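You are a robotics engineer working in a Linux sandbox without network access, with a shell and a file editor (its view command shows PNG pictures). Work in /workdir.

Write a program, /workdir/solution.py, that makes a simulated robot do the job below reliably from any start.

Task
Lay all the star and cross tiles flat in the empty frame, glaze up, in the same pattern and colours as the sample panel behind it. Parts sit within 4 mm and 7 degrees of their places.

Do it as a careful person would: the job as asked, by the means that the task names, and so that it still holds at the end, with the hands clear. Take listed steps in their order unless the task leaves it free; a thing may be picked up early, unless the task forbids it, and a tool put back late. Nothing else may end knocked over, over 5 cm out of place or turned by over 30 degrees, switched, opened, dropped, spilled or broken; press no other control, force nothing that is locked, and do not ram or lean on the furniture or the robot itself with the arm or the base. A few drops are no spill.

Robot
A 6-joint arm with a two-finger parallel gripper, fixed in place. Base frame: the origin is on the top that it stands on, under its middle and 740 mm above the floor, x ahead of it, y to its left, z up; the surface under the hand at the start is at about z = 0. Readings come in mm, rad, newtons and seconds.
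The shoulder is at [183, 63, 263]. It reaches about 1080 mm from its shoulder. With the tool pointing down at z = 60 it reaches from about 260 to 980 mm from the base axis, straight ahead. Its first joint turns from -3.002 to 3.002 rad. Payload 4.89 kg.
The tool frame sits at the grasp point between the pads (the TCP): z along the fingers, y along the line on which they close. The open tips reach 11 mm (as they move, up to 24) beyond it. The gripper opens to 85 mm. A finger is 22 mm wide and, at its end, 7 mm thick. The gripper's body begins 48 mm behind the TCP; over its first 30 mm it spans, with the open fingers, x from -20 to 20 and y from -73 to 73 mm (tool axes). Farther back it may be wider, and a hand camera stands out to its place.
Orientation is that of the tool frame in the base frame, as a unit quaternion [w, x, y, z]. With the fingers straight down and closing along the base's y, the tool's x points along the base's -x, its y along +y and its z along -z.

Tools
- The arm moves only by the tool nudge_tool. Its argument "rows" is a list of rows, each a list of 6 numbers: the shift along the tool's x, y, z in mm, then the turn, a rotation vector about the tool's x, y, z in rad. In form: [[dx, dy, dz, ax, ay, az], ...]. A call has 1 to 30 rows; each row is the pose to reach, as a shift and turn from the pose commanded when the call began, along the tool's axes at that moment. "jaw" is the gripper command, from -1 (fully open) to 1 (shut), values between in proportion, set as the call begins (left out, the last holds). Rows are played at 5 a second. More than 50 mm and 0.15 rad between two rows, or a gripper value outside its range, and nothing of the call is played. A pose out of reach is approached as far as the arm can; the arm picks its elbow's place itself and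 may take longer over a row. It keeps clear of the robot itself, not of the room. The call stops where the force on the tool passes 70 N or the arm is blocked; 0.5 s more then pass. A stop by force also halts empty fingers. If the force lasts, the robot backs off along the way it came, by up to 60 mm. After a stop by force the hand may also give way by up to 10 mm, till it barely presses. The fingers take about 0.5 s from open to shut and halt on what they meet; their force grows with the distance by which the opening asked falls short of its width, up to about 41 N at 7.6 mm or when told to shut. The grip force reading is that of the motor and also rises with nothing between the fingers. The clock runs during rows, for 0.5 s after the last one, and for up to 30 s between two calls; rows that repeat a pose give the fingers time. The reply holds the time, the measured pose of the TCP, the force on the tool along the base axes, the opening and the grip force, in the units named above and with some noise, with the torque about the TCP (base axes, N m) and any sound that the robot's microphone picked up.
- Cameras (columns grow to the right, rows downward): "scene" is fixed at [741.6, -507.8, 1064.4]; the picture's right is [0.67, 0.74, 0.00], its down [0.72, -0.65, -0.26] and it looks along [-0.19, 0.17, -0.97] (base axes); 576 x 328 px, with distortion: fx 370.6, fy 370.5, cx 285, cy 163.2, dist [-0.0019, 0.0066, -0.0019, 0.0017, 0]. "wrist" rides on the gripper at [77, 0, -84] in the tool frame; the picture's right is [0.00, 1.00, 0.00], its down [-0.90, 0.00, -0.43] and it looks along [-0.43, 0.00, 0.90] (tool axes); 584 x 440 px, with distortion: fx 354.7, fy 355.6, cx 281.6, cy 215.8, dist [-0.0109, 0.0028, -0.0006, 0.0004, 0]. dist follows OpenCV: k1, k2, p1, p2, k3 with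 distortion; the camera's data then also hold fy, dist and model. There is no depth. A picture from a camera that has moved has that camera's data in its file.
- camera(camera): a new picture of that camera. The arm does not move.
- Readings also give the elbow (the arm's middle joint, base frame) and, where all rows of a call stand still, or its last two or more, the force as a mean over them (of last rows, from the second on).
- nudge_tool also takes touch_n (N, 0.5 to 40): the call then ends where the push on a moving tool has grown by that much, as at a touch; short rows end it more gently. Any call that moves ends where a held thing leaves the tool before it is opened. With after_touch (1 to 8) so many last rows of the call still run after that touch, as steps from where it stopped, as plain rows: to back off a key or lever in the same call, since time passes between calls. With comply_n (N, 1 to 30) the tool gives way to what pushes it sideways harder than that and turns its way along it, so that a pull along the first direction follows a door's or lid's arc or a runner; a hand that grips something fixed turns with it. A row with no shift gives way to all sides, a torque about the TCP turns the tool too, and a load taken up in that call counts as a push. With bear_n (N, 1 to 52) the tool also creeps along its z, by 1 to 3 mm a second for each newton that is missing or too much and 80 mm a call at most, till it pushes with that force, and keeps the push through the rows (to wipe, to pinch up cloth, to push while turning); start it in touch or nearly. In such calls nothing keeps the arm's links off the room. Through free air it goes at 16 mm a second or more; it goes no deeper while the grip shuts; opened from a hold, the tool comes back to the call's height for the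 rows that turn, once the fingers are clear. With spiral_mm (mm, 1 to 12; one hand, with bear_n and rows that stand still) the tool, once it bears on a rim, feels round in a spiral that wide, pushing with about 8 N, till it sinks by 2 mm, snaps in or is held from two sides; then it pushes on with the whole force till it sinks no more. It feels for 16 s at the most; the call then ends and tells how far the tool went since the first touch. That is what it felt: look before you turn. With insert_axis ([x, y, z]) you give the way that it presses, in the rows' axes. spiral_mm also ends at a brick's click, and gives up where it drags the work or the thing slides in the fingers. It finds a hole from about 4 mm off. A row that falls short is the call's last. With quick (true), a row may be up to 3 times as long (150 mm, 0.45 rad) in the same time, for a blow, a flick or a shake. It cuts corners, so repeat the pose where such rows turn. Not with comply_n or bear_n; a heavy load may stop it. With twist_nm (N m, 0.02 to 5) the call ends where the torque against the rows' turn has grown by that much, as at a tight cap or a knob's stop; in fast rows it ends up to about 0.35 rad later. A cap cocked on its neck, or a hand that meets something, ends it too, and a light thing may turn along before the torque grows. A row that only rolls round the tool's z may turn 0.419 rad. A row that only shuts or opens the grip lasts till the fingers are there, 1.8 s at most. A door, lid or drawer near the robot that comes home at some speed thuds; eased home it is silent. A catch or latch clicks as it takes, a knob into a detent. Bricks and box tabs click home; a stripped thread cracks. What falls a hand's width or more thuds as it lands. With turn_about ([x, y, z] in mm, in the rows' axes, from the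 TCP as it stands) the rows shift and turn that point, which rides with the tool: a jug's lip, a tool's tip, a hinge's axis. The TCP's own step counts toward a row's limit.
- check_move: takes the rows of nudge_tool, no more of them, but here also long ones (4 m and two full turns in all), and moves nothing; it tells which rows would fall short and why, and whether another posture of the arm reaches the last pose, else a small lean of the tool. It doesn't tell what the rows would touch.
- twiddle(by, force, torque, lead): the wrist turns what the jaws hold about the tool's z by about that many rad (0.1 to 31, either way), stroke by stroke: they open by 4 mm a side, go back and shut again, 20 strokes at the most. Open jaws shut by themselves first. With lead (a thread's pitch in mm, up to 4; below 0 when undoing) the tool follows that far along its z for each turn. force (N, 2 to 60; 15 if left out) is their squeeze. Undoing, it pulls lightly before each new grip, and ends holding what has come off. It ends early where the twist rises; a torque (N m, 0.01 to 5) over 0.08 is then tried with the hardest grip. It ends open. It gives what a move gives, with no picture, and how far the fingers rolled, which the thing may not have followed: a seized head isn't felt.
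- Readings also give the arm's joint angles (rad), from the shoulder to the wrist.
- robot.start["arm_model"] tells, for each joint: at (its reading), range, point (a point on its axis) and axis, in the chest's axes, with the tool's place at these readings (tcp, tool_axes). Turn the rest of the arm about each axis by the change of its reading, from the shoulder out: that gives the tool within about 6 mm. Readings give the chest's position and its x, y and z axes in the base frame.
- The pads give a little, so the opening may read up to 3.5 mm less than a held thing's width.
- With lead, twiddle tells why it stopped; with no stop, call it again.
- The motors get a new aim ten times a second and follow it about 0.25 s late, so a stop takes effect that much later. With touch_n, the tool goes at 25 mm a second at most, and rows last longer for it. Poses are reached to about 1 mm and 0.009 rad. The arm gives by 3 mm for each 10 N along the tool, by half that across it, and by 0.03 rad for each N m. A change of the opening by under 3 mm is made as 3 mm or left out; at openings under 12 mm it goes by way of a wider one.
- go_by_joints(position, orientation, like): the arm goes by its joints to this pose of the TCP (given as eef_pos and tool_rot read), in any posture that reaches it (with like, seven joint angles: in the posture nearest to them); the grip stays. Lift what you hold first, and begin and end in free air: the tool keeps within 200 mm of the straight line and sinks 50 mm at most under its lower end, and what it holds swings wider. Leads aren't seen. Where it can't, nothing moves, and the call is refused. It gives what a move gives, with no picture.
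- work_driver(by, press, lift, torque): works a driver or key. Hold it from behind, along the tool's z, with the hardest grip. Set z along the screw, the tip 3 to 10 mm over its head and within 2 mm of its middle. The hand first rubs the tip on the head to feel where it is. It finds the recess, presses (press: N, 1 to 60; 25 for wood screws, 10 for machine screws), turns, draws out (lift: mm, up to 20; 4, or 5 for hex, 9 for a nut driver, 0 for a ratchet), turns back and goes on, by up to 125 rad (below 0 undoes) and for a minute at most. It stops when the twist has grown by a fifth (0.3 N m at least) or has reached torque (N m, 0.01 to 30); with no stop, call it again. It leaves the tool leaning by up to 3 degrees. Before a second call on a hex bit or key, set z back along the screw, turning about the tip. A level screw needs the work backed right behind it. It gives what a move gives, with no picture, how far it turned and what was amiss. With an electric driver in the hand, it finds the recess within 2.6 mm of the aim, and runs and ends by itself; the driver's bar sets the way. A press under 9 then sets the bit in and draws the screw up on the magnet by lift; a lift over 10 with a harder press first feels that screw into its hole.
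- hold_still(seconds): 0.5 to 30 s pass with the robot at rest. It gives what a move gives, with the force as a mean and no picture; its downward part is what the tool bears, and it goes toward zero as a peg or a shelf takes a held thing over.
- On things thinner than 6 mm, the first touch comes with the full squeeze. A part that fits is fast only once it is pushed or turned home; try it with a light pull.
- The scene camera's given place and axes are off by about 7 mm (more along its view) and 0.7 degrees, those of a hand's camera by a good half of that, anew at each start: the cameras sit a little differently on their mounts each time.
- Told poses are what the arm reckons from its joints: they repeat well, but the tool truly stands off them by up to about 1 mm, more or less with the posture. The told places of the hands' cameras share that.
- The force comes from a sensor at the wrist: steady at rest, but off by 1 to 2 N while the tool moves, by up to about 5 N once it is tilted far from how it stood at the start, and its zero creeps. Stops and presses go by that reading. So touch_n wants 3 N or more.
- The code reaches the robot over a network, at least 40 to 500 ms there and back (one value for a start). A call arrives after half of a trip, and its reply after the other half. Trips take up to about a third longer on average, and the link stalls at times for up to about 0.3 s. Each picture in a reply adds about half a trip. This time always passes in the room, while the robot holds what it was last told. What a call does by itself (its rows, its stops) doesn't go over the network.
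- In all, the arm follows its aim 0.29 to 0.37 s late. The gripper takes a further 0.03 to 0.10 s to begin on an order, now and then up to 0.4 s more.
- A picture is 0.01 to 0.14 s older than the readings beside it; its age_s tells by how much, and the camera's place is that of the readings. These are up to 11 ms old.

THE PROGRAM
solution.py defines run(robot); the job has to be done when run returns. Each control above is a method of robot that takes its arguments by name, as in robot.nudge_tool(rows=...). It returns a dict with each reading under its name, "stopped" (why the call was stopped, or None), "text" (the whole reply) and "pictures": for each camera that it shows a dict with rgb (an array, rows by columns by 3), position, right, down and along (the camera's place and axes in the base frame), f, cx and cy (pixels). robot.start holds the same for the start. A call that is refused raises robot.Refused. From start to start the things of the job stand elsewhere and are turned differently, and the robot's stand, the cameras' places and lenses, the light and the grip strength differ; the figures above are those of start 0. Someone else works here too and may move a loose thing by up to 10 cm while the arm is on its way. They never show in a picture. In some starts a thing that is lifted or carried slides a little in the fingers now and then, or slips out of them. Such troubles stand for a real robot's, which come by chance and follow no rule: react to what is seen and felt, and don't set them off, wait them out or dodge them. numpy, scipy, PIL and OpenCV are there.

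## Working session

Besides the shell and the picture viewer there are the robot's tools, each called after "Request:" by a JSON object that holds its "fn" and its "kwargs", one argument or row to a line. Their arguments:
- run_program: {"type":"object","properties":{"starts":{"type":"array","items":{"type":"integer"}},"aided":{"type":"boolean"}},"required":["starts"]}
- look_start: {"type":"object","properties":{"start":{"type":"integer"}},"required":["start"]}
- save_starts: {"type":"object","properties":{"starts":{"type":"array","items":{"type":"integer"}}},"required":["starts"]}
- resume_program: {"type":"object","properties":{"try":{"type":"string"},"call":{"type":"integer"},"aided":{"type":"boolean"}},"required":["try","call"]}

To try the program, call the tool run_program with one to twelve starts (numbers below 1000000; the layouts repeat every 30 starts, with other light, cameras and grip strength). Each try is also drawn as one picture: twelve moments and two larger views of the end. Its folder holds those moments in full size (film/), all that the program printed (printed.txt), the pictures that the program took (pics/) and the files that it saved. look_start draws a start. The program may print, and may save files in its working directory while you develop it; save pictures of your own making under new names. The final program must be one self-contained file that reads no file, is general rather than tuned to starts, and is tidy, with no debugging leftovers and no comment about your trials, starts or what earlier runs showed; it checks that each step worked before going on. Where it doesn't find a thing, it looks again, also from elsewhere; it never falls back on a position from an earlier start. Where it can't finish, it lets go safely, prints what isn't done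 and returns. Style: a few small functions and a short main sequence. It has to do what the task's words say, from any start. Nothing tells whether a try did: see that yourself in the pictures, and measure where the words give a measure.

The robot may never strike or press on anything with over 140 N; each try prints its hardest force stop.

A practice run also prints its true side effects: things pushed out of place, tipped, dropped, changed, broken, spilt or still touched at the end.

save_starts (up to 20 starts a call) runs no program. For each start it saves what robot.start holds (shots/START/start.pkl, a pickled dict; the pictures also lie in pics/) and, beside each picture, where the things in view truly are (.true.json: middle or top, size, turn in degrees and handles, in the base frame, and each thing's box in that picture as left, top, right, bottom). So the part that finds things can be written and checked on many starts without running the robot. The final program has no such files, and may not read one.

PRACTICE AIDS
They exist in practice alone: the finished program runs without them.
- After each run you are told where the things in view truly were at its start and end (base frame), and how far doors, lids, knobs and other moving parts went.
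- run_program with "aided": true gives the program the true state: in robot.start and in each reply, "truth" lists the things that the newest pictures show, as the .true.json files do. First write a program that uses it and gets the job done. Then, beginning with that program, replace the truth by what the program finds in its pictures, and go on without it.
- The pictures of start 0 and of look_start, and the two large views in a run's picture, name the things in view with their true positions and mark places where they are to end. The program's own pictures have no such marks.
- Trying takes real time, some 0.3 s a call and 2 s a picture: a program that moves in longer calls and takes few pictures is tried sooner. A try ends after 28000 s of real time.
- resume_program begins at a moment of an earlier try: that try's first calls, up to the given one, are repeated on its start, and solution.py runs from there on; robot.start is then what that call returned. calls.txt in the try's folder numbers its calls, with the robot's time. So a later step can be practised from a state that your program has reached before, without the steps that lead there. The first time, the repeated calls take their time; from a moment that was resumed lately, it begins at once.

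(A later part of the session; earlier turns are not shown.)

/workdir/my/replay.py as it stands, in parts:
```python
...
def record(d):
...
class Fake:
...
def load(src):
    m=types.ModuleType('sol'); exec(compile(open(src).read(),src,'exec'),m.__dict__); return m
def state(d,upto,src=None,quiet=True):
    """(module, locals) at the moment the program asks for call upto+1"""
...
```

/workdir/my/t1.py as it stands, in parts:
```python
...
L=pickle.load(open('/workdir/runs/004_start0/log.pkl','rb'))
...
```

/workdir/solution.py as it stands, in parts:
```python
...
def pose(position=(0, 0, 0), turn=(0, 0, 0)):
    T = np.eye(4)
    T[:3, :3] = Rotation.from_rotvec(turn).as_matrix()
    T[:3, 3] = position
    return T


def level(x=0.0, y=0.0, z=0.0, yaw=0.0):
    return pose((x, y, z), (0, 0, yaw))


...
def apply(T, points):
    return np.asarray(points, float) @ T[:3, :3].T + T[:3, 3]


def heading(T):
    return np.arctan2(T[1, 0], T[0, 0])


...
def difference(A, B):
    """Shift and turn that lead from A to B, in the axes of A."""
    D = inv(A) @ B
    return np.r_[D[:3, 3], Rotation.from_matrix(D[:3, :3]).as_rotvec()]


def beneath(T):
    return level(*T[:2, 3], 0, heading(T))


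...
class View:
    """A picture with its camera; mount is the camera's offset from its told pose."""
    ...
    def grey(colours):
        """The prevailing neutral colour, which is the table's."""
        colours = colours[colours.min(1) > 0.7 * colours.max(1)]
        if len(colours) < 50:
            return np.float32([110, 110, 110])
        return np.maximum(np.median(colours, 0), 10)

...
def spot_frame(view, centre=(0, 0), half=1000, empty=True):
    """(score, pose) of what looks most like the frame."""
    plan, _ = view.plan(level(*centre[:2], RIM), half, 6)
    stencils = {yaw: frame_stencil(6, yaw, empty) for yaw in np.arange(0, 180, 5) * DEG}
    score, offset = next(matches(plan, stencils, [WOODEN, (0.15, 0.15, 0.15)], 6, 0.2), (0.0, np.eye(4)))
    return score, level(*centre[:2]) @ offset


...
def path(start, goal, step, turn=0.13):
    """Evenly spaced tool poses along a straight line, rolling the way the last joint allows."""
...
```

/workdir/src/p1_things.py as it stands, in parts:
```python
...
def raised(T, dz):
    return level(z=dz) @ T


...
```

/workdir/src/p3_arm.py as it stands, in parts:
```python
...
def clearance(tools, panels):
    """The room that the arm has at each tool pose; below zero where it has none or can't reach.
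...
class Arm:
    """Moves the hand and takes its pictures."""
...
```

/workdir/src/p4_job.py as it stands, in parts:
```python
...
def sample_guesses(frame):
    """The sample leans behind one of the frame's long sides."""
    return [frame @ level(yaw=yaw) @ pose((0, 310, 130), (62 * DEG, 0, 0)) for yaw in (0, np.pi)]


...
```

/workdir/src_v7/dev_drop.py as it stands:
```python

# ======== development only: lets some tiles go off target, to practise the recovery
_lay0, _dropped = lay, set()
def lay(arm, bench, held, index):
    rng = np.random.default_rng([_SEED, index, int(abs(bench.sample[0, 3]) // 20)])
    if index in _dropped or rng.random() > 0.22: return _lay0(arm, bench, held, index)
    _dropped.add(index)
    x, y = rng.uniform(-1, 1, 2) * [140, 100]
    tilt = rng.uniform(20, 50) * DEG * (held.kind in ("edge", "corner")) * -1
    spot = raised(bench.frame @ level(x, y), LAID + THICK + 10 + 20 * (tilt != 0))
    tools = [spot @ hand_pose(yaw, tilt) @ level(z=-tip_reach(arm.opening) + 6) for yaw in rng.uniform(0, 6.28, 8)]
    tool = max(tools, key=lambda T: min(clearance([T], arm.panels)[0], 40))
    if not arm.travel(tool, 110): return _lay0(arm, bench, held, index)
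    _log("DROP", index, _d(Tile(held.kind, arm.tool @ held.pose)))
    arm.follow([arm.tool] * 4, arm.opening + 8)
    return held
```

```bash
cd /workdir && sed -n 292,505p src/p4_job.py
```

```text
def survey(arm, bench):
    """Looks round the table, then closely where the scene camera hints at a tile, in the frame and all round,
    till every tile of the pattern has been seen."""
    points = list(apply(bench.frame, lifted([(-70, 0), (70, 0)] + ROUND, THICK)))
    for point in points[2:]:
        if bench.missing():
            observe(arm, bench, arm.aim(point, 360), point, 300)
    for point in hints(arm, bench) + points:
        look_for(arm, bench, point)


def hints(arm, bench):
    """Points where the scene camera shows something like a missing tile."""
    if not bench.missing():
        return []
    scene = View(arm.robot.camera(camera="scene")["pictures"]["scene"])
    scene.erase([apply(bench.sample, lifted(OUTSIDE))])
    points = [middle_of(t) for t in spot_tiles(scene, bench.frame[:3, 3], 560, THICK, list(bench.missing()), 0.5)]
    return [p for p in points if all(norm((middle_of(t) - p)[:2]) > 45 for t in bench.tiles)][:4]


def look_for(arm, bench, point, but=Counter()):
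    """Looks from close by and from several sides round a point for the missing tiles, but for some."""
    point = np.array([*point[:2], THICK])
    for distance, lean in ((260, (0, 0)), (220, (0.3, 0.2)), (220, (-0.3, 0.2)), (240, (0, -0.4))):
        if bench.missing() - but:
            observe(arm, bench, arm.aim(point, distance, (*lean, -1)), point, 220)


# ---------------------------------------------------------------- gripping

# In the tile's axes: where the pads meet it, the way the camera looks, the width between the pads,
# how far the tips go below the glaze, and how much less this grip is liked than the best.
Grip = namedtuple("Grip", "x y yaw width depth cost")
GRIPS = {
    "cross": [Grip(0, 0, 45, 52.3, 9, 0), Grip(24.5, 0, 0, 21.4, 9, 2), Grip(24.5, 0, 180, 21.4, 9, 4)],
    "edge": [Grip(0, 24.5, 90, 21.4, 9, 0), Grip(0, 24.5, -90, 21.4, 9, 2),
             Grip(0, 19.8, 0, 37.6, 6, 4), Grip(0, 19.8, 180, 37.6, 6, 4)],
    "corner": [Grip(24.5, 5.85, 0, 9.7, 6, 0), Grip(5.85, 24.5, 90, 9.7, 6, 0),
               Grip(24.5, 5.85, 180, 9.7, 6, 8), Grip(5.85, 24.5, -90, 9.7, 6, 8)],
    **{kind: [Grip(0, 0, 0, 77.2, 6, 0), Grip(0, 0, 22.5, 68.2, 6, 7)] for kind in STARS}}
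TILTS = np.array([10, 20, 30, 38, 45, -10, -18, -26, -33]) * DEG    # for where an upright hand won't do
SHALLOW, DEEP = 3.5, 11.5
Plan = namedtuple("Plan", "cost tool width opening direct")
HOVER = 50.0    # how far above its grip the hand looks at a tile


def finger_gap(tool, openings, solids):
    """The least sideways gap between the fingers and whatever reaches up to them."""
    points = apply(tool, np.vstack([finger_points(opening) for opening in openings]))
    low = [(outline, points[points[:, 2] < top + 1]) for outline, top in solids]
    return min([distance_outside(outline, p).min() for outline, p in low if len(p)] + [20 * (points[:, 2].min() > 1)])


def finger_lift(tool, openings, solids):
    """How far the tool must stay above a pose for the fingers to clear what is under them."""
    points = apply(tool, np.vstack([finger_points(opening) for opening in openings]))
    heights = [(points[distance_outside(outline, points) < 1.5, 2], top) for outline, top in solids]
    return max([top + 1.3 - z.min() for z, top in heights if len(z)] + [1.3 - points[:, 2].min(), 0])


@lru_cache(None)
def grip_pose(kind, grip, tilt, depth):
    """The tool's pose on a tile, in the tile's axes; depth is that of the pads' lowest corners.

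    Slanted fingers are moved along the pads till they clear the rest of the tile.
    """
    for shift in (0, 2, -2, 4, -4, 6, -6, 8, -8):
        tips = level(grip.x, grip.y, 11 * abs(np.sin(tilt)) - depth, grip.yaw * DEG) @ level(shift) @ hand_pose(0, tilt)
        tool = tips @ level(z=-tip_reach(grip.width))
        if finger_gap(raised(tool, THICK), [grip.width + 12], [(OUTLINE[kind], THICK)]) > 2.5:
            break
    return tool


def room_cost(arm, tools, above):
    """Grows as the arm's room shrinks at tool poses and above them; infinite where there is too little."""
    room = np.minimum(clearance(tools, arm.panels), clearance([raised(T, above) for T in tools], arm.panels))
    return np.where(room > 10, np.maximum(35 - room, 0) / 5, np.inf)


def plan_grips(arm, bench, tile, place):
    """The ways to pick a tile up, best first; a direct one also allows laying it in its place."""
    others, plans = bench.solids(middle_of(tile), tile), []
    for grip in GRIPS[tile.kind]:
        for tilt, depth in [(0, grip.depth), (0, SHALLOW)] + [(tilt, DEEP) for tilt in TILTS]:
            hold = grip_pose(tile.kind, grip, tilt, depth)
            tools = np.array([T @ hold for T in turns_of(tile)])
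            laying = room_cost(arm, [T @ hold for T in turns_of(place)], 25).min() if tilt == 0 else np.inf
            costs = grip.cost + room_cost(arm, tools, HOVER) + min(laying, 15) + 6 * abs(tilt) + 8 * (depth == SHALLOW)
            costs += 0.5 * abs(roll_of(tools) - roll_of(arm.tool[None]))
            for tool, cost in zip(tools, costs):
                for play in (12, 7) if cost < np.inf else ():
                    opening = min(grip.width + play, OPEN)
                    gap = finger_gap(tool, (grip.width, opening), others)
                    if gap > 1.5:
                        tight = 1.5 * max(5 - gap, 0) + (play < 10)
                        plans.append(Plan(cost + tight, tool, grip.width, opening, laying < 15))
    return sorted(plans, key=lambda plan: plan.cost)


def look_closely(arm, bench, tile, place):
    """The tile as seen from just above, and from a second side unless it lies flat; None if it is gone."""
    point = middle_of(tile)
    hovers = [raised(plan.tool, HOVER) for plan in plan_grips(arm, bench, tile, place)[:4]]
    view = arm.look() if any(arm.travel(hover) for hover in hovers) else arm.aim(point, 220)
    if not observe(arm, bench, view, point, 150):
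        return None
    alike = [t for t in bench.spare_tiles() if t.kind == tile.kind and spread(t.pose, tile.pose) < 25 and not fallen(t)]
    tile = min(alike, key=lambda t: spread(t.pose, tile.pose), default=None)
    if tile is None or lies_flat(tile):
        return tile
    across = (view.eye - point) * [1, 1, 0]
    other = arm.aim(middle_of(tile), 220, 0.45 * across / max(norm(across), 1) - [0, 0, 1])
    bench.forget(tile)
    tile, quality = bench.refine([v for v in (view, other) if v], tile, (8, 5, 3, 2, 1, 1))
    bench.tiles += [tile] * int(quality > 0.55)
    return tile if quality > 0.55 else None


def grasp(arm, plans, tries):
    """Shuts the fingers on a tile, by another plan after each failed try.  Returns the plan, or None."""
    for plan in (plans[2 * tries:] + plans[:2 * tries])[:12]:
        above, off = raised(plan.tool, 20), difference(arm.tool, plan.tool)
        if (norm(off[3:]) > 0.3 or spread(arm.tool, above) > 30) and not arm.travel(raised(plan.tool, HOVER)):
            continue
        if not arm.can_reach(above, plan.tool):
            continue
        arm.follow(path(arm.tool, above, 15) + [above] * 2, plan.opening)
        if arm.settle(above, 1.2) and arm.lower(plan.tool, 0.9):
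            arm.grip(plan.width)
            if -4.5 < arm.opening - plan.width < (3 if plan.direct else 9):
                return plan
        arm.rise(HOVER, plan.opening)
        break
    return None


def feel_held(arm, view, held):
    """The held tile's pose in the tool's axes as far as a view shows it, or None if it has slid away."""
    expected = Tile(held.kind, arm.tool @ held.pose)
    if view.shows(posed_edges(expected).points).sum() < 12:
        return held
    fits = [(*fit_tile([view], expected, sigmas, reaches), doubt) for sigmas, doubt in ((FLAT, 0), (FREE, 0.06))
            for reaches in ((3, 2, 1, 1), (9, 6, 4, 2, 1, 1))]
    tile, quality, _ = max(fits, key=lambda option: option[1] - option[2])
    return Tile(held.kind, inv(arm.tool) @ tile.pose) if quality > 0.6 else None


def best_landing(arm, bench, held, targets, extra=0.0):
    """Of these poses for the held tile, the best to let go at: (the pose, the tool's pose), or None."""
    tools = np.array([T @ inv(held.pose) for T in targets])
    costs = extra + room_cost(arm, tools, 25) + 0.5 * abs(roll_of(tools) - roll_of(arm.tool[None]))
    options = []
    for k in [k for k in np.argsort(costs) if costs[k] < np.inf][:8]:
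        lift = max(1.0, finger_lift(tools[k], (arm.opening, arm.opening + 8), bench.solids(targets[k][:3, 3])))
        options.append((costs[k] + lift, targets[k], raised(tools[k], lift)))
    return min(options, key=lambda option: option[0])[1:] if options else None


def carry(arm, bench, held, target):
    """Carries the held tile to above a pose, higher if it is held by a leg and may droop; False where that failed."""
    top = max([LAID] + [footprint(tile)[1] for tile in bench.tiles]) + 20 * (SYMMETRY[held.kind] == 1)
    above = raised(target, top + 10 - body_of(Tile(held.kind, target))[:, 2].min()) @ inv(held.pose)
    return arm.travel(above, above[2, 3] + 40 * max(slope(target), slope(arm.tool @ held.pose))) and arm.holds()


def let_go(arm, bench, held, play):
    bench.tiles.append(Tile(held.kind, arm.tool @ held.pose))
    arm.rise(30, arm.opening + play)


def lay(arm, bench, held, index):
    """Lays the held tile in its place.  Returns the tile as it is held where that can't be done."""
    for _ in range(4):
        landing = best_landing(arm, bench, held, turns_of(bench.place(index))) if arm.holds() else None
        if landing is None or not carry(arm, bench, held, landing[0]):
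            break
        view = arm.look()
        seen = feel_held(arm, view, held)
        if seen is None:
            break
        held = seen
        outline = outline_of(Tile(held.kind, arm.tool @ held.pose))
        view.hide(np.vstack([outline + [0, 0, 1], outline - [0, 0, THICK]]))
        if not keep_frame(arm, bench, view):
            continue
        landing = best_landing(arm, bench, held, turns_of(bench.snug(index)))
        if landing is None or slope(landing[1]) > 15 * DEG or not carry(arm, bench, held, landing[0]):
            break
        target, tool = landing
        if arm.settle(raised(tool, LAID + THICK + 4 - (tool @ held.pose)[2, 3]), 0.9):
            arm.lower(tool, 0.6)
        if arm.holds() and arm.tool[2, 3] - tool[2, 3] < 3:
            let_go(arm, bench, Tile(held.kind, inv(arm.tool) @ target), 8)
            return None
        arm.rise(20)
    return held


def spot_cost(arm, bench, spot, here):
    """Grows as a spot of the table leaves less room for a tile and an upright hand, or is no short way off."""
    point = spot[:3, 3]
    gap = min([distance_outside(outline, [point])[0] for outline, _ in bench.solids(point)] + [70])
    if gap < TIP + 7:
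        return np.inf
    hands = [raised(spot, 30) @ hand_pose(yaw) for yaw in np.arange(0, 360, 45) * DEG]
    return (70 - gap) / 3 + 2 * np.median(room_cost(arm, hands, HOVER)) + abs(spread(spot, here) - 80) / 100


def set_aside(arm, bench, held, rests, hold=None):
    """Puts the held tile down on a free spot of the table round the frame, resting in one of these ways.
```

```bash
cd /workdir && ls runs/031_start94 runs/031_start94/film; ls shots; cat my/t1.py | head -30; python -c "
import pickle; L=pickle.load(open('my/layouts.pkl','rb')); print(type(L), len(L)); print(L[0] if not isinstance(L,dict) else list(L.items())[0])" | cut -c1-600; nproc
```

```text
runs/031_start94:
calls.txt
film
film.png
log.txt
pics
printed.txt
rec.pkl
solution.py

runs/031_start94/film:
00_0s.png
01_4s.png
02_4s.png
03_9s.png
04_13s.png
05_13s.png
06_17s.png
07_17s.png
08_23s.png
09_28s.png
10_28s.png
11_28s.png
0
1
10
11
12
13
14
15
16
17
18
19
2
3
4
5
6
7
8
9
import pickle,json,time,sys
exec(open('/workdir/src/p1_things.py').read()+open('/workdir/src/p2_vision.py').read())
np.set_printoptions(suppress=True,precision=2,linewidth=160)
for i in range(20):
    d=pickle.load(open(f'/workdir/shots/{i}/start.pkl','rb'))
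    t=json.load(open(f'/workdir/shots/{i}/pics/000_scene.true.json'))['things']
    f=[x for x in t if 'frame' in x['name']][0]
    out=[]
    for c in ('scene','wrist'):
        t0=time.time(); s,T=spot_frame(View(d['pictures'][c]))
        out.append((c,round(float(s),2),None if T is None else (round(norm(T[:2,3]-f['centre'][:2])),round((heading(T)/DEG-f['yaw']+90)%180-90)),round(time.time()-t0,2)))
    print(i,out)
L=pickle.load(open('/workdir/runs/004_start0/log.pkl','rb'))
for idx in ([6,7,8,9,10,11],[6,7,9,10],[6,9,10],[6,7,9,10,15,17]):
    vs=[View(L[k][1],hand=()) for k in idx]
    for v in vs: v.clear[272:,:175]=0; v.clear[272:,392:]=0
    m,T,q=calibrate(vs,level(548,-228,0,.03)); print(difference(np.eye(4),m)*[1,1,1,1e3,1e3,1e3],T[:3,3],heading(T),q)
for k in (7,9,0,13,17):
    v=View(L[k][1],m); v.clear[272:,:175]=0; v.clear[272:,392:]=0
    t0=time.time(); c=v.eye+v.told[:3,2]*v.eye[2]
    r=spot_tiles(v,c,min(330,v.eye[2]*1.2)); print(k,time.time()-t0)
    for s,t in r:
        t2,q=fit_tile([v],t,FLAT); t3,q3=fit_tile([v],t2,FREE)
        if s>.6: print('   ',t.kind,round(float(s),2),t2.pose[:2,3],round(heading(t2.pose)/DEG,1),round(q,2),'free',t3.pose[:3,3],round(slope(t3.pose)/DEG,1),round(q3,2))
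<class 'dict'> 20
(12, {'mount': array([[ 0.99995482, -0.00884982, -0.00346978,  3.29784131],
       [ 0.00883018,  0.99994514, -0.00563469,  1.15367675],
       [ 0.00351946,  0.00560379,  0.99997811, -1.19783385],
       [ 0.        ,  0.        ,  0.        ,  1.        ]]), 'camera': array([[ 3.28046533e-04, -9.02746430e-01, -4.30172961e-01,
         7.69000760e+01],
       [ 9.99999140e-01,  8.42394811e-04, -1.00522975e-03,
         1.24000152e-01],
       [ 1.26984304e-03, -4.30172261e-01,  9.02745929e-01,
        -8.51000760e+01],
       [ 0.00000000e+00,  0.00000000e+00,  0.00000000e+00,
         1.00000000e+00]]), 'frame': array([[-9.04406461e-02, -9.95901847e-01,  0.00000000e+00,
         3.56128581e+02],
       [ 9.95901847e-01, -9.04406461e-02,  0.00000000e+00,
         5.23648855e+02],
       [ 0.00000000e+00,  0.00000000e+00,  1.00000000e+00,
         0.00000000e+00],
       [ 0.00000000e+00,  0.00000000e+00,  0.00000000e+00,
         1.00000000e+00]]), 'sample': array([[ 1.54887190e-03, -4.63291338e-01,  8.86204681e-01,
         1.95019742e+01],
       [ 9.99997387e-01, -7.72457150e-04, -2.15158033e-03,
         5.29116544e+02],
       [ 1.68136367e-03,  8.86205698e-01,  4.63288931e-01,
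         1.32917731e+02],
       [ 0.00000000e+00,  0.00000000e+00,  0.00000000e+00,
         1.00000000e+00]]), 'pattern': [('corner', array([[   1.,    0.,    0., -120.],
       [   0.,    1.,    0.,  -80.],
       [   0.,    0.,    1.,    0.],
       [   0.,    0.,    0.,    1.]])), ('corner', array([[ 2.22044605e-16, -1.00000000e+00,  0.00000000e+00,
         1.20000000e+02],
       [ 1.00000000e+00,  2.22044605e-16,  0.00000000e+00,
        -8.00000000e+01],
       [ 0.00000000e+00,  0.00000000e+00,  1.00000000e+00,
         0.00000000e+00],
       [ 0.00000000e+00,  0.00000000e+00,  0.00000000e+00,
         1.00000000e+00]])), ('corner', array([[-1.0000000e+00, -1.2246468e-16,  0.0000000e+00,  1.2000000e+02],
       [ 1.2246468e-16, -1.0000000e+00,  0.0000000e+00,  8.0000000e+01],
       [ 0.0000000e+00,  0.0000000e+00,  1.0000000e+00,  0.0000000e+00],
       [ 0.0000000e+00,  0.0000000e+00,  0.0000000e+00,  1.0000000e+00]])), ('corner', array([[-2.22044605e-16,  1.00000000e+00,  0.00000000e+00,
        -1.20000000e+02],
       [-1.00000000e+00, -2.22044605e-16,  0.00000000e+00,
         8.00000000e+01],
       [ 0.00000000e+00,  0.00000000e+00,  1.00000000e+00,
         0.00000000e+00],
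       [ 0.00000000e+00,  0.00000000e+00,  0.00000000e+00,
         1.00000000e+00]])), ('edge', array([[  1.,   0.,   0., -40.],
       [  0.,   1.,   0., -80.],
       [  0.,   0.,   1.,   0.],
       [  0.,   0.,   0.,   1.]])), ('edge', array([[  1.,   0.,   0.,  40.],
       [  0.,   1.,   0., -80.],
       [  0.,   0.,   1.,   0.],
       [  0.,   0.,   0.,   1.]])), ('edge', array([[ 2.22044605e-16, -1.00000000e+00,  0.00000000e+00,
         1.20000000e+02],
       [ 1.00000000e+00,  2.22044605e-16,  0.00000000e+00,
         0.00000000e+00],
       [ 0.00000000e+00,  0.00000000e+00,  1.00000000e+00,
         0.00000000e+00],
       [ 0.00000000e+00,  0.00000000e+00,  0.00000000e+00,
         1.00000000e+00]])), ('edge', array([[-1.0000000e+00, -1.2246468e-16,  0.0000000e+00,  4.0000000e+01],
       [ 1.2246468e-16, -1.0000000e+00,  0.0000000e+00,  8.0000000e+01],
       [ 0.0000000e+00,  0.0000000e+00,  1.0000000e+00,  0.0000000e+00],
       [ 0.0000000e+00,  0.0000000e+00,  0.0000000e+00,  1.0000000e+00]])), ('edge', array([[-1.0000000e+00, -1.2246468e-16,  0.0000000e+00, -4.0000000e+01],
       [ 1.2246468e-16, -1.0000000e+00,  0.0000000e+00,  8.0000000e+01],
       [ 0.0000000e+00,  0.0000000e+00,  1.0000000e+00,  0.0000000e+00],
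       [ 0.0000000e+00,  0.0000000e+00,  0.0000000e+00,  1.0000000e+00]])), ('edge', array([[-2.22044605e-16,  1.00000000e+00,  0.00000000e+00,
        -1.20000000e+02],
       [-1.00000000e+00, -2.22044605e-16,  0.00000000e+00,
         0.00000000e+00],
       [ 0.00000000e+00,  0.00000000e+00,  1.00000000e+00,
         0.00000000e+00],
       [ 0.00000000e+00,  0.00000000e+00,  0.00000000e+00,
         1.00000000e+00]])), ('cross', array([[  1.,   0.,   0., -40.],
       [  0.,   1.,   0.,   0.],
       [  0.,   0.,   1.,   0.],
       [  0.,   0.,   0.,   1.]])), ('cross', array([[ 1.,  0.,  0., 40.],
       [ 0.,  1.,  0.,  0.],
       [ 0.,  0.,  1.,  0.],
       [ 0.,  0.,  0.,  1.]])), ('white', array([[  1.,   0.,   0., -80.],
       [  0.,   1.,   0., -40.],
       [  0.,   0.,   1.,   0.],
       [  0.,   0.,   0.,   1.]])), ('yellow', array([[  1.,   0.,   0.,   0.],
       [  0.,   1.,   0., -40.],
       [  0.,   0.,   1.,   0.],
       [  0.,   0.,   0.,   1.]])), ('blue', array([[  1.,   0.,   0.,  80.],
       [  0.,   1.,   0., -40.],
       [  0.,   0.,   1.,   0.],
       [  0.,   0.,   0.,   1.]])), ('blue', array([[  1.,   0.,   0., -80.],
       [  0.,   1.,   0.,  40.],
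       [  0.,   0.,   1.,   0.],
       [  0.,   0.,   0.,   1.]])), ('yellow', array([[ 1.,  0.,  0.,  0.],
       [ 0.,  1.,  0., 40.],
       [ 0.,  0.,  1.,  0.],
       [ 0.,  0.,  0.,  1.]])), ('white', array([[ 1.,  0.,  0., 80.],
       [ 0.,  1.,  0., 40.],
       [ 0.,  0.,  1.,  0.],
       [ 0.,  0.,  0.,  1.]]))], 'tiles': [('edge', array([[ 5.49435739e-01,  8.35535977e-01,  7.53327648e-10,
         2.74318558e+02],
       [-8.35535977e-01,  5.49435739e-01,  5.51474188e-09,
         7.36723345e+02],
       [ 4.19386011e-09, -3.65942863e-09,  1.00000000e+00,
         1.40000001e+01],
       [ 0.00000000e+00,  0.00000000e+00,  0.00000000e+00,
         1.00000000e+00]])), ('edge', array([[-3.95312461e-01, -9.18546710e-01,  2.73377257e-09,
         2.60466712e+02],
       [ 9.18546710e-01, -3.95312461e-01,  1.02381464e-09,
         8.96489276e+02],
       [ 1.40272794e-10,  2.91582449e-09,  1.00000000e+00,
         1.39999996e+01],
       [ 0.00000000e+00,  0.00000000e+00,  0.00000000e+00,
         1.00000000e+00]])), ('edge', array([[-1.53065329e-01, -9.88216072e-01, -1.51054013e-09,
         1.64410159e+02],
       [ 9.88216072e-01, -1.53065329e-01, -6.25877815e-10,
         7.16245748e+02],
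       [ 3.87291195e-10, -1.58854023e-09,  1.00000000e+00,
         1.39999996e+01],
       [ 0.00000000e+00,  0.00000000e+00,  0.00000000e+00,
         1.00000000e+00]])), ('edge', array([[ 1.83026243e-01, -9.83108028e-01, -3.74625804e-09,
         2.90328238e+01],
       [ 9.83108028e-01,  1.83026243e-01,  7.70112940e-10,
         7.50260327e+02],
       [-7.14406797e-11, -3.82392723e-09,  1.00000000e+00,
         1.39999998e+01],
       [ 0.00000000e+00,  0.00000000e+00,  0.00000000e+00,
         1.00000000e+00]])), ('edge', array([[ 4.32559068e-02, -9.99064025e-01,  1.04010300e-09,
         2.26455795e+02],
       [ 9.99064025e-01,  4.32559068e-02,  1.22332143e-09,
         7.63032367e+02],
       [-1.26716703e-09,  9.86213612e-10,  1.00000000e+00,
         1.40000003e+01],
       [ 0.00000000e+00,  0.00000000e+00,  0.00000000e+00,
         1.00000000e+00]])), ('corner', array([[-8.29919989e-01,  5.57882435e-01, -2.11966076e-09,
         1.78893154e+02],
       [-5.57882435e-01, -8.29919989e-01, -3.06370806e-09,
         5.94276466e+02],
       [-3.46833774e-09, -1.36011105e-09,  1.00000000e+00,
         1.39999999e+01],
       [ 0.00000000e+00,  0.00000000e+00,  0.00000000e+00,
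         1.00000000e+00]])), ('corner', array([[ 2.16981520e-01, -9.76175712e-01,  6.39686559e-10,
         2.22556860e+02],
       [ 9.76175712e-01,  2.16981520e-01, -1.30254225e-09,
         6.49140283e+02],
       [ 1.13270995e-09,  9.07074079e-10,  1.00000000e+00,
         1.40000002e+01],
       [ 0.00000000e+00,  0.00000000e+00,  0.00000000e+00,
         1.00000000e+00]])), ('cross', array([[ 9.99978751e-01,  6.51896605e-03,  2.50826605e-09,
         4.47995895e+02],
       [-6.51896605e-03,  9.99978751e-01,  2.80617507e-09,
         8.57375870e+02],
       [-2.48991939e-09, -2.82246674e-09,  1.00000000e+00,
         1.40000000e+01],
       [ 0.00000000e+00,  0.00000000e+00,  0.00000000e+00,
         1.00000000e+00]])), ('cross', array([[ 9.79188177e-01, -2.02954462e-01, -3.88233136e-09,
         3.92635728e+02],
       [ 2.02954462e-01,  9.79188177e-01, -4.13818713e-09,
         7.37664939e+02],
       [ 4.64139651e-09,  3.26412744e-09,  1.00000000e+00,
         1.39999998e+01],
       [ 0.00000000e+00,  0.00000000e+00,  0.00000000e+00,
         1.00000000e+00]])), ('edge', array([[ 1.03194079e-01, -9.94661240e-01, -2.34453067e-09,
         3.80952392e+02],
       [ 9.94661240e-01,  1.03194079e-01,  6.26601848e-11,
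         8.55776221e+02],
       [ 1.79616026e-10, -2.33847994e-09,  1.00000000e+00,
         1.39999997e+01],
       [ 0.00000000e+00,  0.00000000e+00,  0.00000000e+00,
         1.00000000e+00]])), ('white', array([[ 9.87667776e-01, -1.56564248e-01,  3.33854315e-09,
         2.97988879e+02],
       [ 1.56564248e-01,  9.87667776e-01,  1.10129284e-08,
         3.16084672e+02],
       [-5.02160234e-09, -1.03544180e-08,  1.00000000e+00,
         1.39999999e+01],
       [ 0.00000000e+00,  0.00000000e+00,  0.00000000e+00,
         1.00000000e+00]])), ('corner', array([[-1.00563463e-01, -9.94930646e-01, -5.01190027e-10,
         1.86995572e+02],
       [ 9.94930646e-01, -1.00563463e-01,  2.69697961e-10,
         4.71872979e+02],
       [-3.18732172e-10, -4.71527556e-10,  1.00000000e+00,
         1.39999998e+01],
       [ 0.00000000e+00,  0.00000000e+00,  0.00000000e+00,
         1.00000000e+00]])), ('corner', array([[ 5.43136393e-01,  8.39644484e-01, -1.20892409e-09,
         1.18899404e+02],
       [-8.39644484e-01,  5.43136393e-01, -2.11413746e-10,
         4.33638989e+02],
       [ 4.79098281e-10,  1.12989294e-09,  1.00000000e+00,
         1.39999997e+01],
       [ 0.00000000e+00,  0.00000000e+00,  0.00000000e+00,
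         1.00000000e+00]])), ('white', array([[ 9.86375715e-01, -1.64508205e-01,  2.42355375e-08,
         2.93864507e+02],
       [ 1.64508205e-01,  9.86375715e-01, -2.31330733e-08,
         1.87003496e+02],
       [-2.00997652e-08,  2.68048465e-08,  1.00000000e+00,
         1.40000036e+01],
       [ 0.00000000e+00,  0.00000000e+00,  0.00000000e+00,
         1.00000000e+00]])), ('yellow', array([[ 8.79089374e-01, -4.76656976e-01,  4.09484689e-08,
         1.44906253e+02],
       [ 4.76656976e-01,  8.79089374e-01, -3.21607317e-09,
         1.68327872e+02],
       [-3.44644001e-08,  2.23455891e-08,  1.00000000e+00,
         1.40000023e+01],
       [ 0.00000000e+00,  0.00000000e+00,  0.00000000e+00,
         1.00000000e+00]])), ('blue', array([[ 9.17873630e-01, -3.96872775e-01,  3.40219102e-08,
         1.63827043e+02],
       [ 3.96872775e-01,  9.17873630e-01, -2.59366052e-08,
         3.19342308e+02],
       [-2.09342817e-08,  3.73088958e-08,  1.00000000e+00,
         1.40000016e+01],
       [ 0.00000000e+00,  0.00000000e+00,  0.00000000e+00,
         1.00000000e+00]])), ('yellow', array([[ 9.88669643e-01, -1.50107751e-01,  3.72705256e-09,
         4.34497634e+02],
       [ 1.50107751e-01,  9.88669643e-01, -3.42677187e-09,
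         3.07671298e+02],
       [-3.17043870e-09,  3.94740480e-09,  1.00000000e+00,
         1.40000012e+01],
       [ 0.00000000e+00,  0.00000000e+00,  0.00000000e+00,
         1.00000000e+00]])), ('blue', array([[ 9.50325879e-01, -3.11256686e-01, -1.70098248e-09,
         4.14883377e+02],
       [ 3.11256686e-01,  9.50325879e-01, -2.94531548e-09,
         1.65108505e+02],
       [ 2.53323680e-09,  2.26956735e-09,  1.00000000e+00,
         1.39999992e+01],
       [ 0.00000000e+00,  0.00000000e+00,  0.00000000e+00,
         1.00000000e+00]]))]})
2
```

```bash
cd /workdir && cat > my/t50.py <<'E'
import sys,glob,json,cv2,numpy as np
sys.path.insert(0,'my'); import replay
m=replay.load('solution.py')
def pic(f):
    p=json.load(open(f[:-4]+'.json')); p['rgb']=cv2.imread(f)[:,:,::-1].copy()
    for k in ('position','right','down','along','dist'): p[k]=np.array(p[k],float)
    return p
if __name__=='__main__':
  for f in sorted(glob.glob('runs/031_start94/pics/*.png')):
    v=m.View(pic(f)); s,T=m.spot_frame(v); print(f,round(float(s),2),T[:2,3],round(m.heading(T)/m.DEG), m.View.grey(np.float32(v.picture['rgb']).reshape(-1,3)))
  v=m.View(pic('runs/031_start94/pics/000_scene.png'))
  plan,_=v.plan(m.level(533,-269,m.RIM),300,2)
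  cv2.imwrite('my/o.png',np.hstack([cv2.resize(np.uint8(np.clip(plan*120,0,255))[:,:,::-1],None,fx=2,fy=2), cv2.resize(np.uint8(np.clip(np.dstack([plan@np.float32(m.WOODEN)]*3)*500,0,255)),None,fx=2,fy=2)]))
  print(plan[150,150],plan[150,150+64],plan[150+45,150],plan[150-45,150],plan[150-70,150])
E
python my/t50.py
```

```text
runs/031_start94/pics/000_scene.png 0.86 [ 540. -276.] 5 [114. 116. 109.]
runs/031_start94/pics/000_wrist.png 0.43 [918. 138.] 90 [117. 116. 100.]
runs/031_start94/pics/002_scene.png 0.86 [ 540. -276.] 5 [115. 116. 109.]
runs/031_start94/pics/003_wrist.png 0.4 [264. 180.] 0 [107. 105.  91.]
runs/031_start94/pics/005_scene.png 0.86 [ 540. -276.] 5 [115. 116. 109.]
runs/031_start94/pics/006_wrist.png 0.41 [486. -72.] 0 [113. 113. 100.]
runs/031_start94/pics/008_scene.png 0.86 [ 540. -276.] 5 [114. 116. 109.]
runs/031_start94/pics/009_wrist.png 0.64 [ 528. -258.] 0 [99. 98. 89.]
runs/031_start94/pics/011_scene.png 0.86 [ 540. -276.] 5 [114. 116. 109.]
runs/031_start94/pics/012_wrist.png 0.37 [876. 918.] 0 [115. 114.  98.]
runs/031_start94/pics/016_scene.png 0.86 [ 540. -276.] 5 [114. 116. 109.]
runs/031_start94/pics/017_wrist.png 0.37 [ 876. -918.] 0 [121. 119. 103.]
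[1.2 1.2 1.2] [0.6 0.4 0.2] [0.5 0.4 0.2] [0.5 0.4 0.3] [0.9 0.9 0.9]
```

```bash
cd /workdir && cat > my/t51.py <<'E'
import sys,glob,json,cv2,numpy as np
sys.path.insert(0,'my'); import replay
m,L=replay.state('runs/031_start94',0.5 and 1)
start,calls=replay.record('runs/031_start94')
print(start['eef_pos'],start['tool_rot'],start['joint_angles'] if 'joint_angles' in start else start.keys())
for c in calls:
    if 'eef_pos' in c[2]: print(c[0],c[2]['eef_pos'],c[2]['tool_rot'],c[2]['stopped'])
fake=replay.Fake('runs/031_start94'); arm=m.Arm(fake)
s,frame=m.spot_frame(m.View(start['pictures']['scene']))
arm.panels,arm.hub=m.sample_guesses(frame),frame[:3,3]
for p in arm.panels: print(p[:3,3], m.clearance([arm.tool],[p]))
print(m.clearance([arm.tool],[]))
for dz in (0,50,100,150,200): print(dz,m.clearance([m.raised(arm.tool,dz)],arm.panels))
E
python my/t51.py
```

```text
[418.1, 136.7, 259.3] [0.0, 0.0, 1.0, 0.0] dict_keys(['stopped', 'text', 'time_s', 'eef_pos', 'tool_rot', 'ft_force', 'torque', 'opening', 'grip_force', 'joint angles', 'elbow', 'chest position', 'chest axes', 'pictures', 'arm_model'])
nudge_tool [417.9, 137.0, 330.0] [0.001, -0.684, 0.73, 0.0] None
nudge_tool [417.9, 136.8, 329.8] [0.001, -0.004, 1.0, -0.002] None
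nudge_tool [417.9, 136.9, 330.2] [0.001, 0.678, 0.735, 0.0] None
nudge_tool [417.9, 136.9, 330.0] [0.0, 0.984, 0.176, -0.001] None
nudge_tool [417.8, 137.2, 330.2] [0.002, -0.07, 0.998, 0.002] None
nudge_tool [418.3, 136.7, 329.6] [0.005, 0.986, -0.168, -0.003] None
[513.   32.8 130. ] [-28.5]
[ 567.  -584.8  130. ] [86.]
[86.]
0 [-28.5]
50 [-30.4]
100 [-31.4]
150 [-31.9]
200 [-31.8]
```

Request:
{"fn": "save_starts", "kwargs": {
  "starts": [120,121,122,123,124,125,126,127,128,129,130,131,132,133,134,135,136,137,138,139]
}}

```text
shots/120: start.pkl, pics/000_scene.true.json, pics/000_wrist.true.json
shots/121: start.pkl, pics/000_scene.true.json, pics/000_wrist.true.json
shots/122: start.pkl, pics/000_scene.true.json, pics/000_wrist.true.json
shots/123: start.pkl, pics/000_scene.true.json, pics/000_wrist.true.json
shots/124: start.pkl, pics/000_scene.true.json, pics/000_wrist.true.json
shots/125: start.pkl, pics/000_scene.true.json, pics/000_wrist.true.json
shots/126: start.pkl, pics/000_scene.true.json, pics/000_wrist.true.json
shots/127: start.pkl, pics/000_scene.true.json, pics/000_wrist.true.json
shots/128: start.pkl, pics/000_scene.true.json, pics/000_wrist.true.json
shots/129: start.pkl, pics/000_scene.true.json, pics/000_wrist.true.json
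shots/130: start.pkl, pics/000_scene.true.json, pics/000_wrist.true.json
shots/131: start.pkl, pics/000_scene.true.json, pics/000_wrist.true.json
shots/132: start.pkl, pics/000_scene.true.json, pics/000_wrist.true.json
shots/133: start.pkl, pics/000_scene.true.json, pics/000_wrist.true.json
shots/134: start.pkl, pics/000_scene.true.json, pics/000_wrist.true.json
shots/135: start.pkl, pics/000_scene.true.json, pics/000_wrist.true.json
shots/136: start.pkl, pics/000_scene.true.json, pics/000_wrist.true.json
shots/137: start.pkl, pics/000_scene.true.json, pics/000_wrist.true.json
shots/138: start.pkl, pics/000_scene.true.json, pics/000_wrist.true.json
shots/139: start.pkl, pics/000_scene.true.json, pics/000_wrist.true.json
```

```bash
cd /workdir && cat > my/t52.py <<'E'
import sys,glob,json,cv2,pickle,numpy as np
sys.path.insert(0,'my'); import replay
m=replay.load('solution.py')
Ls=pickle.load(open('my/layouts.pkl','rb'))
seen={}
for f in sorted(glob.glob('runs/*/rec.pkl')):
    n=int(f.split('start')[1].split('/')[0])
    if n in seen: continue
    try: st,calls=pickle.load(open(f,'rb'))
    except Exception: continue
    if st['time_s']>0: continue
    seen[n]=st
for n in sorted(seen,key=lambda n:(n%30,n)):
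    st=seen[n]; T=m.pose(st['eef_pos'],m.Rotation.from_quat(np.roll(st['tool_rot'],-1)).as_rotvec())
    L=Ls[n%30]
    print(n%30,n,st['eef_pos'],'in frame',m.apply(m.inv(L['frame']),T[:3,3]),m.clearance([T],[L['sample']]),m.clearance([T],[]))
E
python my/t52.py
```

```text
0 0 [447.2, -459.1, 331.6] in frame [ -95.1 -226.3  331.6] [87.2] [87.2]
0 30 [540.5, 164.8, 277.6] in frame [ -0.6 397.4 277.6] [29.4] [105.3]
0 60 [536.5, -238.9, 272.2] in frame [ -5.4  -6.3 272.2] [95.5] [95.5]
0 90 [314.8, -483.8, 339.1] in frame [-227.6 -250.7  339.1] [58.9] [58.9]
1 31 [448.5, 87.0, 263.2] in frame [-272.5  109.6  263.2] [98.6] [98.6]
1 61 [586.5, -191.5, 340.6] in frame [ 20.9   6.9 340.6] [94.3] [94.3]
1 91 [454.9, 44.2, 313.7] in frame [-238.    83.4  313.7] [103.9] [103.9]
2 2 [435.3, -326.8, 295.9] in frame [-221.1  140.6  295.9] [98.7] [98.7]
2 32 [-0.5, -604.6, 339.1] in frame [  88.3 -273.4  339.1] [-45.5] [-45.5]
2 62 [250.8, -372.3, 251.1] in frame [-162.   -40.1  251.1] [44.] [44.]
2 92 [586.4, -232.6, 329.0] in frame [-326.3  284.2  329. ] [94.6] [94.6]
3 3 [522.6, 205.3, 274.1] in frame [ -6.3 -21.2 274.1] [105.4] [105.4]
3 33 [463.6, -152.7, 259.7] in frame [ -85.9 -375.2  259.7] [97.8] [97.8]
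3 63 [505.3, 354.7, 339.0] in frame [-15.  128.9 339. ] [103.9] [103.9]
3 93 [322.4, 477.0, 258.3] in frame [-190.5  261.6  258.3] [86.7] [96.5]
4 4 [499.7, 158.0, 302.1] in frame [-16.2 428.7 302.1] [36.1] [105.2]
4 34 [426.1, -430.3, 266.8] in frame [-112.5 -156.3  266.8] [87.] [87.]
4 64 [645.4, -8.8, 275.7] in frame [123.  256.4 275.7] [93.1] [93.1]
4 94 [418.1, 136.7, 259.3] in frame [-98.5 410.6 259.3] [32.6] [86.]
5 5 [362.9, 355.7, 319.7] in frame [ -21.3 -274.7  319.7] [87.3] [87.3]
5 35 [-168.1, 498.9, 279.7] in frame [-295.8  201.8  279.7] [81.] [81.]
5 65 [146.3, 464.6, 309.8] in frame [-97.6 -44.6 309.8] [83.1] [83.1]
5 95 [204.7, 409.6, 349.3] in frame [ -95.1 -124.8  349.3] [34.9] [34.9]
6 6 [282.7, 371.7, 345.8] in frame [ -88.5 -159.4  345.8] [43.4] [43.4]
6 36 [84.4, 476.2, 303.5] in frame [-133.8   60.1  303.5] [87.4] [87.4]
6 66 [52.5, 616.7, 282.8] in frame [-45.6 174.  282.8] [90.8] [90.8]
6 96 [240.9, 419.0, 290.9] in frame [-78.5 -97.1 290.9] [79.4] [79.4]
7 7 [380.7, -327.1, 268.9] in frame [-147.5  -72.1  268.9] [90.6] [90.6]
7 37 [502.4, -51.8, 306.6] in frame [-12.7 197.1 306.6] [60.3] [103.2]
7 67 [308.1, -472.9, 298.0] in frame [-227.  -214.2  298. ] [57.7] [57.7]
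7 97 [432.5, 84.8, 293.4] in frame [-76.  336.9 293.4] [51.7] [99.7]
8 8 [510.8, -168.0, 246.1] in frame [  43.3 -376.2  246.1] [95.6] [95.6]
8 38 [596.6, 211.5, 291.2] in frame [119.2   5.4 291.2] [103.] [103.]
8 68 [557.1, -127.4, 279.9] in frame [  88.6 -334.4  279.9] [95.9] [95.9]
8 98 [613.8, -97.7, 251.5] in frame [ 144.5 -303.2  251.5] [92.6] [92.6]
9 9 [147.3, 571.8, 269.7] in frame [-21.2  30.5 269.7] [92.2] [92.2]
9 39 [-137.1, 581.4, 340.9] in frame [-216.5  237.4  340.9] [100.7] [100.7]
9 69 [77.5, 600.0, 278.0] in frame [-51.   99.6 278. ] [91.7] [91.7]
10 10 [228.7, 555.3, 242.8] in frame [-292.7  346.8  242.8] [89.7] [92.4]
10 40 [526.4, 358.2, 271.3] in frame [  4.  148.1 271.3] [103.9] [103.9]
10 70 [509.0, 128.0, 247.6] in frame [-14.7 -82.  247.6] [105.5] [105.5]
11 11 [589.1, -11.5, 254.5] in frame [-104.8  139.1  254.5] [97.6] [97.6]
11 41 [433.2, -103.0, 321.1] in frame [-150.8  -35.7  321.1] [102.] [102.]
11 71 [584.4, -148.2, 272.8] in frame [-11.7  38.9 272.8] [93.9] [93.9]
11 101 [270.9, -554.2, 297.2] in frame [  52.4 -470.1  297.2] [42.7] [42.7]
12 12 [-68.8, 567.1, 318.1] in frame [ 81.7 419.3 318.1] [-4.4] [100.9]
12 42 [-16.0, 514.0, 300.4] in frame [ 24.  371.5 300.4] [31.4] [103.]
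12 72 [403.7, 455.3, 349.2] in frame [-72.4 -41.2 349.2] [99.4] [99.4]
12 102 [398.2, 456.7, 318.0] in frame [-70.5 -35.8 318. ] [99.5] [99.5]
13 13 [-172.6, 520.5, 320.8] in frame [-282.7  235.7  320.8] [84.4] [84.4]
13 43 [295.3, 508.4, 333.2] in frame [  31.5 -111.2  333.2] [94.9] [94.9]
13 73 [-285.7, 546.6, 318.6] in frame [-341.9  335.6  318.6] [67.2] [67.2]
14 14 [461.1, 373.1, 274.2] in frame [-73.6 155.2 274.2] [103.] [103.]
14 44 [528.7, 212.5, 279.0] in frame [ -8.   -6.2 279. ] [105.4] [105.4]
14 74 [269.2, 338.4, 321.8] in frame [-265.9  122.9  321.8] [20.1] [20.1]
14 104 [458.9, 92.5, 337.2] in frame [ -79.3 -125.3  337.2] [96.3] [96.3]
15 15 [93.7, 582.0, 328.9] in frame [ 66.5 208.6 328.9] [55.4] [94.6]
15 45 [318.5, 555.2, 311.2] in frame [ 26.7 -14.2 311.2] [95.2] [95.2]
15 75 [353.1, 479.8, 330.1] in frame [-50.6 -44.4 330.1] [97.] [97.]
16 16 [443.4, -421.5, 302.7] in frame [  83.4 -258.7  302.7] [91.1] [91.1]
16 46 [482.6, 61.5, 286.0] in frame [-222.5  117.2  286. ] [104.3] [104.3]
16 76 [528.3, -301.2, 344.2] in frame [  61.5 -113.1  344.2] [97.2] [97.2]
16 106 [362.8, -299.9, 334.7] in frame [ -58.9 -226.7  334.7] [90.5] [90.5]
17 17 [526.5, 142.7, 347.8] in frame [ -9.4 403.2 347.8] [51.5] [105.5]
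17 47 [240.1, -483.3, 323.2] in frame [-294.7 -223.3  323.2] [34.9] [34.9]
17 77 [499.7, -277.2, 302.1] in frame [-35.5 -16.8 302.1] [96.5] [96.5]
18 18 [396.8, 435.6, 344.3] in frame [  66.4 -226.1  344.3] [99.] [99.]
18 48 [-195.1, 560.2, 254.6] in frame [-274.3  273.8  254.6] [99.9] [99.9]
18 78 [166.4, 517.2, 315.6] in frame [-43.3  -7.6 315.6] [96.6] [96.6]
19 19 [222.3, -473.2, 328.7] in frame [-14.4 -27.1 328.7] [28.1] [28.1]
19 49 [300.1, -550.5, 326.1] in frame [ 61.7  51.8 326.1] [50.3] [50.3]
19 79 [553.9, -167.3, 278.0] in frame [-325.2  299.9  278. ] [94.9] [94.9]
```

```bash
cd /workdir && cat my/t47.py; cat build.sh; cat my/ed.py; python - <<'E'
import sys,pickle,numpy as np
sys.path.insert(0,'my'); import replay
m=replay.load('solution.py')
Ls=pickle.load(open('my/layouts.pkl','rb'))
for k in sorted(Ls): print(k,Ls[k]['frame'][:2,3],round(m.heading(Ls[k]['frame'])/m.DEG),m.difference(Ls[k]['frame'],m.beneath(Ls[k]['sample']))*[1,1,1,57,57,57])
E
```

```text
"""kinematic chain test on perturbed tiles"""
import sys,pickle,collections,numpy as np
sys.path.insert(0,'my'); import replay
np.set_printoptions(suppress=True,precision=0,linewidth=220)
m=replay.load('my/cur.py'); part,N,R=int(sys.argv[1]),int(sys.argv[2]),float(sys.argv[3]); rng=np.random.default_rng(part)
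class A(m.Arm):
    def __init__(s): s.opening=s.asked=85
    def follow(s,tools,opening=None,**k):
        if opening is not None: s.opening=s.asked=opening
        c=m.clearance(tools,s.panels)
        if c.min()<min(s.low,2):
            import traceback; T=tools[c.argmin()]; s.where='/'.join(f.name for f in traceback.extract_stack()[1:-1])+f"{T[:3,3]}sp{m.arm_balls(T[None])[2][0]:.0f}own{m.clearance([T],[])[0]:.0f}"
        s.tool=tools[-1]; s.low=min(s.low,c.min()); return True
    def grip(s,w=0): s.opening,s.asked=w,0
    def can_reach(s,*t): return True
    def look(s): return True
for k,S in sorted(pickle.load(open('my/layouts.pkl','rb')).items())[part::2]:
    arm=A(); arm.panels,arm.hub,arm.mount,arm.camera=[S['sample']],S['frame'][:3,3],S['mount'],S['camera']
    b=m.Bench(S['frame']); b.sample=S['sample']; b.pattern=[m.Tile(*p) for p in S['pattern']]; tiles=[m.Tile(*t) for t in S['tiles']]
    fr=b.frame; stand=m.apply(m.beneath(b.sample),m.lifted(m.FOOT)); plate=np.c_[m.rectangle(138.5,180)+[13.5,-65],np.zeros(4)]
    res=collections.Counter(); bad=[]; slid=0
    while sum(res.values())<N:
        i=rng.integers(len(tiles)); r,a=rng.uniform(R/2,R),rng.uniform(0,6.28); c=m.level(*m.middle_of(tiles[i])[:2])
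        t=m.Tile(tiles[i].kind,m.level(r*np.cos(a),r*np.sin(a))@c@m.level(yaw=rng.uniform(0,6.28))@m.inv(c)@tiles[i].pose); b.tiles=[t]
        if any(m.gap_between(s,m.outline_of(t))<8 for s in [s for s,_ in b.solids(m.middle_of(t),t)]+[plate]): continue
        idx=rng.choice([j for j,p in enumerate(b.pattern) if p.kind==t.kind]); t0=t; arm.low=99; arm.opening=arm.asked=85
        arm.tool=m.level(*fr[:2,3],85)@m.hand_pose(np.arctan2(fr[1,3],fr[0,3])+rng.uniform(-2.5,2.5)); why='loop'
        for n in range(6):
            ps=m.plan_grips(arm,b,t,b.place(idx))
            if not ps:
                sh=m.way_out(arm,b,t); arm.slid=False
                if sh.any() and arm.aim(m.middle_of(t),220): m.slide(arm,b,t,m.pose(sh)@t.pose,0)
                if b.tiles: why='noplan'; break
                t=m.Tile(t.kind,m.pose(sh)@t.pose); b.tiles=[t]; arm.opening=arm.asked=85; slid+=1; continue
            if not (any(arm.travel(m.raised(p.tool,50)) for p in ps[:4]) or arm.aim(m.middle_of(t),220)): why='nolook'; break
            p=m.grasp(arm,m.plan_grips(arm,b,t,b.place(idx)),0)
            if p is None: why='nograsp'; break
            b.tiles=[]; held=m.Tile(t.kind,m.inv(arm.tool)@t.pose)
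            if p.direct:
                l=m.best_landing(arm,b,held,m.turns_of(b.place(idx)))
                if l is None: why='nolanding'; break
                if not m.carry(arm,b,held,l[0]): why='nocarry'; break
                arm.lower(l[1],.6); m.let_go(arm,b,held,8); pt=m.middle_of(b.place(idx))
                above = m.level(*(pt - 15 * arm.tool[:3, 0] - arm.tool[:3, 3])[:2], 85 - arm.tool[2, 3]) @ arm.tool
                why=f'ok{n}' if arm.travel(above) or arm.aim(pt,220) else 'noback'; break
            m.set_aside(arm,b,held,[m.resting(t.kind).pose])
            if m.spread(b.tiles[-1].pose,t.pose)<3: why='notmoved'; break
            t=m.Tile(t.kind,m.level(*b.tiles[-1].pose[:2,3],14,m.heading(b.tiles[-1].pose))); b.tiles=[t]
        if why[:2]=='ok' and arm.low<-4: why='tight'
        res[why]+=1
        if why[:2]!='ok': bad.append(f"{why}:{t0.kind}{m.middle_of(t0)[:2]}r{np.linalg.norm(m.middle_of(t0)[:2]):.0f}f{m.apply(m.inv(fr),m.middle_of(t0))[:2]}"+(f"{arm.low:.0f} {arm.where}" if why=='tight' else ''))
    print(k,dict(res),'slid',slid,' '.join(bad[:7]),flush=True)
#!/bin/bash
cd /workdir/src
cat p1_things.py p2_vision.py p3_arm.py p4_job.py > /workdir/solution.py
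[ "$1" = final ] || cat dev_tail.py >> /workdir/solution.py
[ "$1" = drop ] && (echo "_SEED = ${2:-0}"; cat dev_drop.py) >> /workdir/solution.py
[ "$1" = fall ] && (echo "_CASES = $2"; cat dev_fall.py) >> /workdir/solution.py
true
def edit(p,*pairs):
    s=open(p).read()
    for old,new in pairs:
        assert s.count(old)==1,(s.count(old),old); s=s.replace(old,new)
    open(p,'w').write(s)
0 [ 541.9 -232.6] 0 [-10.  311.9   0.    0.    0.   -0.2]
1 [ 566.8 -181.8] -44 [  3.3 307.2   0.    0.    0.   -0.7]
2 [ 278.7 -536.9] -94 [-28.9 300.2   0.    0.    0.    4.2]
3 [527.7 226.8] 3 [ 20.  301.4   0.    0.    0.   -3.4]
4 [ 532.5 -269.8] 2 [ 10.4 348.7   0.    0.    0.   -2.2]
5 [183.8 565.1] 45 [ -0.1 310.    0.    0.    0.   -0.1]
6 [215.9 541.3] 51 [ 29.3 347.3   0.    0.    0.   -5.9]
7 [ 524.6 -248. ] 3 [ 20.7 327.4   0.    0.    0.   -2.7]
8 [477.3 209.2] -1 [ -6.2 319.2   0.    0.    0.    1.5]
9 [183.8 565.1] 45 [ -1.3 308.7   0.    0.    0.   -0. ]
10 [523.3 210.1] 0 [  8.2 319.1   0.    0.    0.   -0.5]
11 [ 565.3 -184. ] -45 [  0.7 309.9   0.    0.    0.   -0.2]
12 [356.1 523.6] 95 [ 35.9 334.8   0.    0.    0.   -5.3]
13 [193.1 562.4] 46 [  2.5 318.    0.    0.    0.   -1.7]
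14 [536.6 218.8] 1 [ -2.8 310.5   0.    0.    0.   -0.8]
15 [305.8 527.8] 93 [ 18.4 284.3   0.    0.    0.   -3.4]
16 [ 562.2 -177. ] -44 [ 14.  306.3   0.    0.    0.   -1. ]
17 [ 535.2 -260.5] 0 [ -6.1 339.6   0.    0.    0.   -0.1]
18 [192.3 552.7] 44 [ -2.7 323.7   0.    0.    0.    1.1]
19 [ 249.2 -488. ] -91 [-13.2 330.1   0.    0.    0.    0.8]
```

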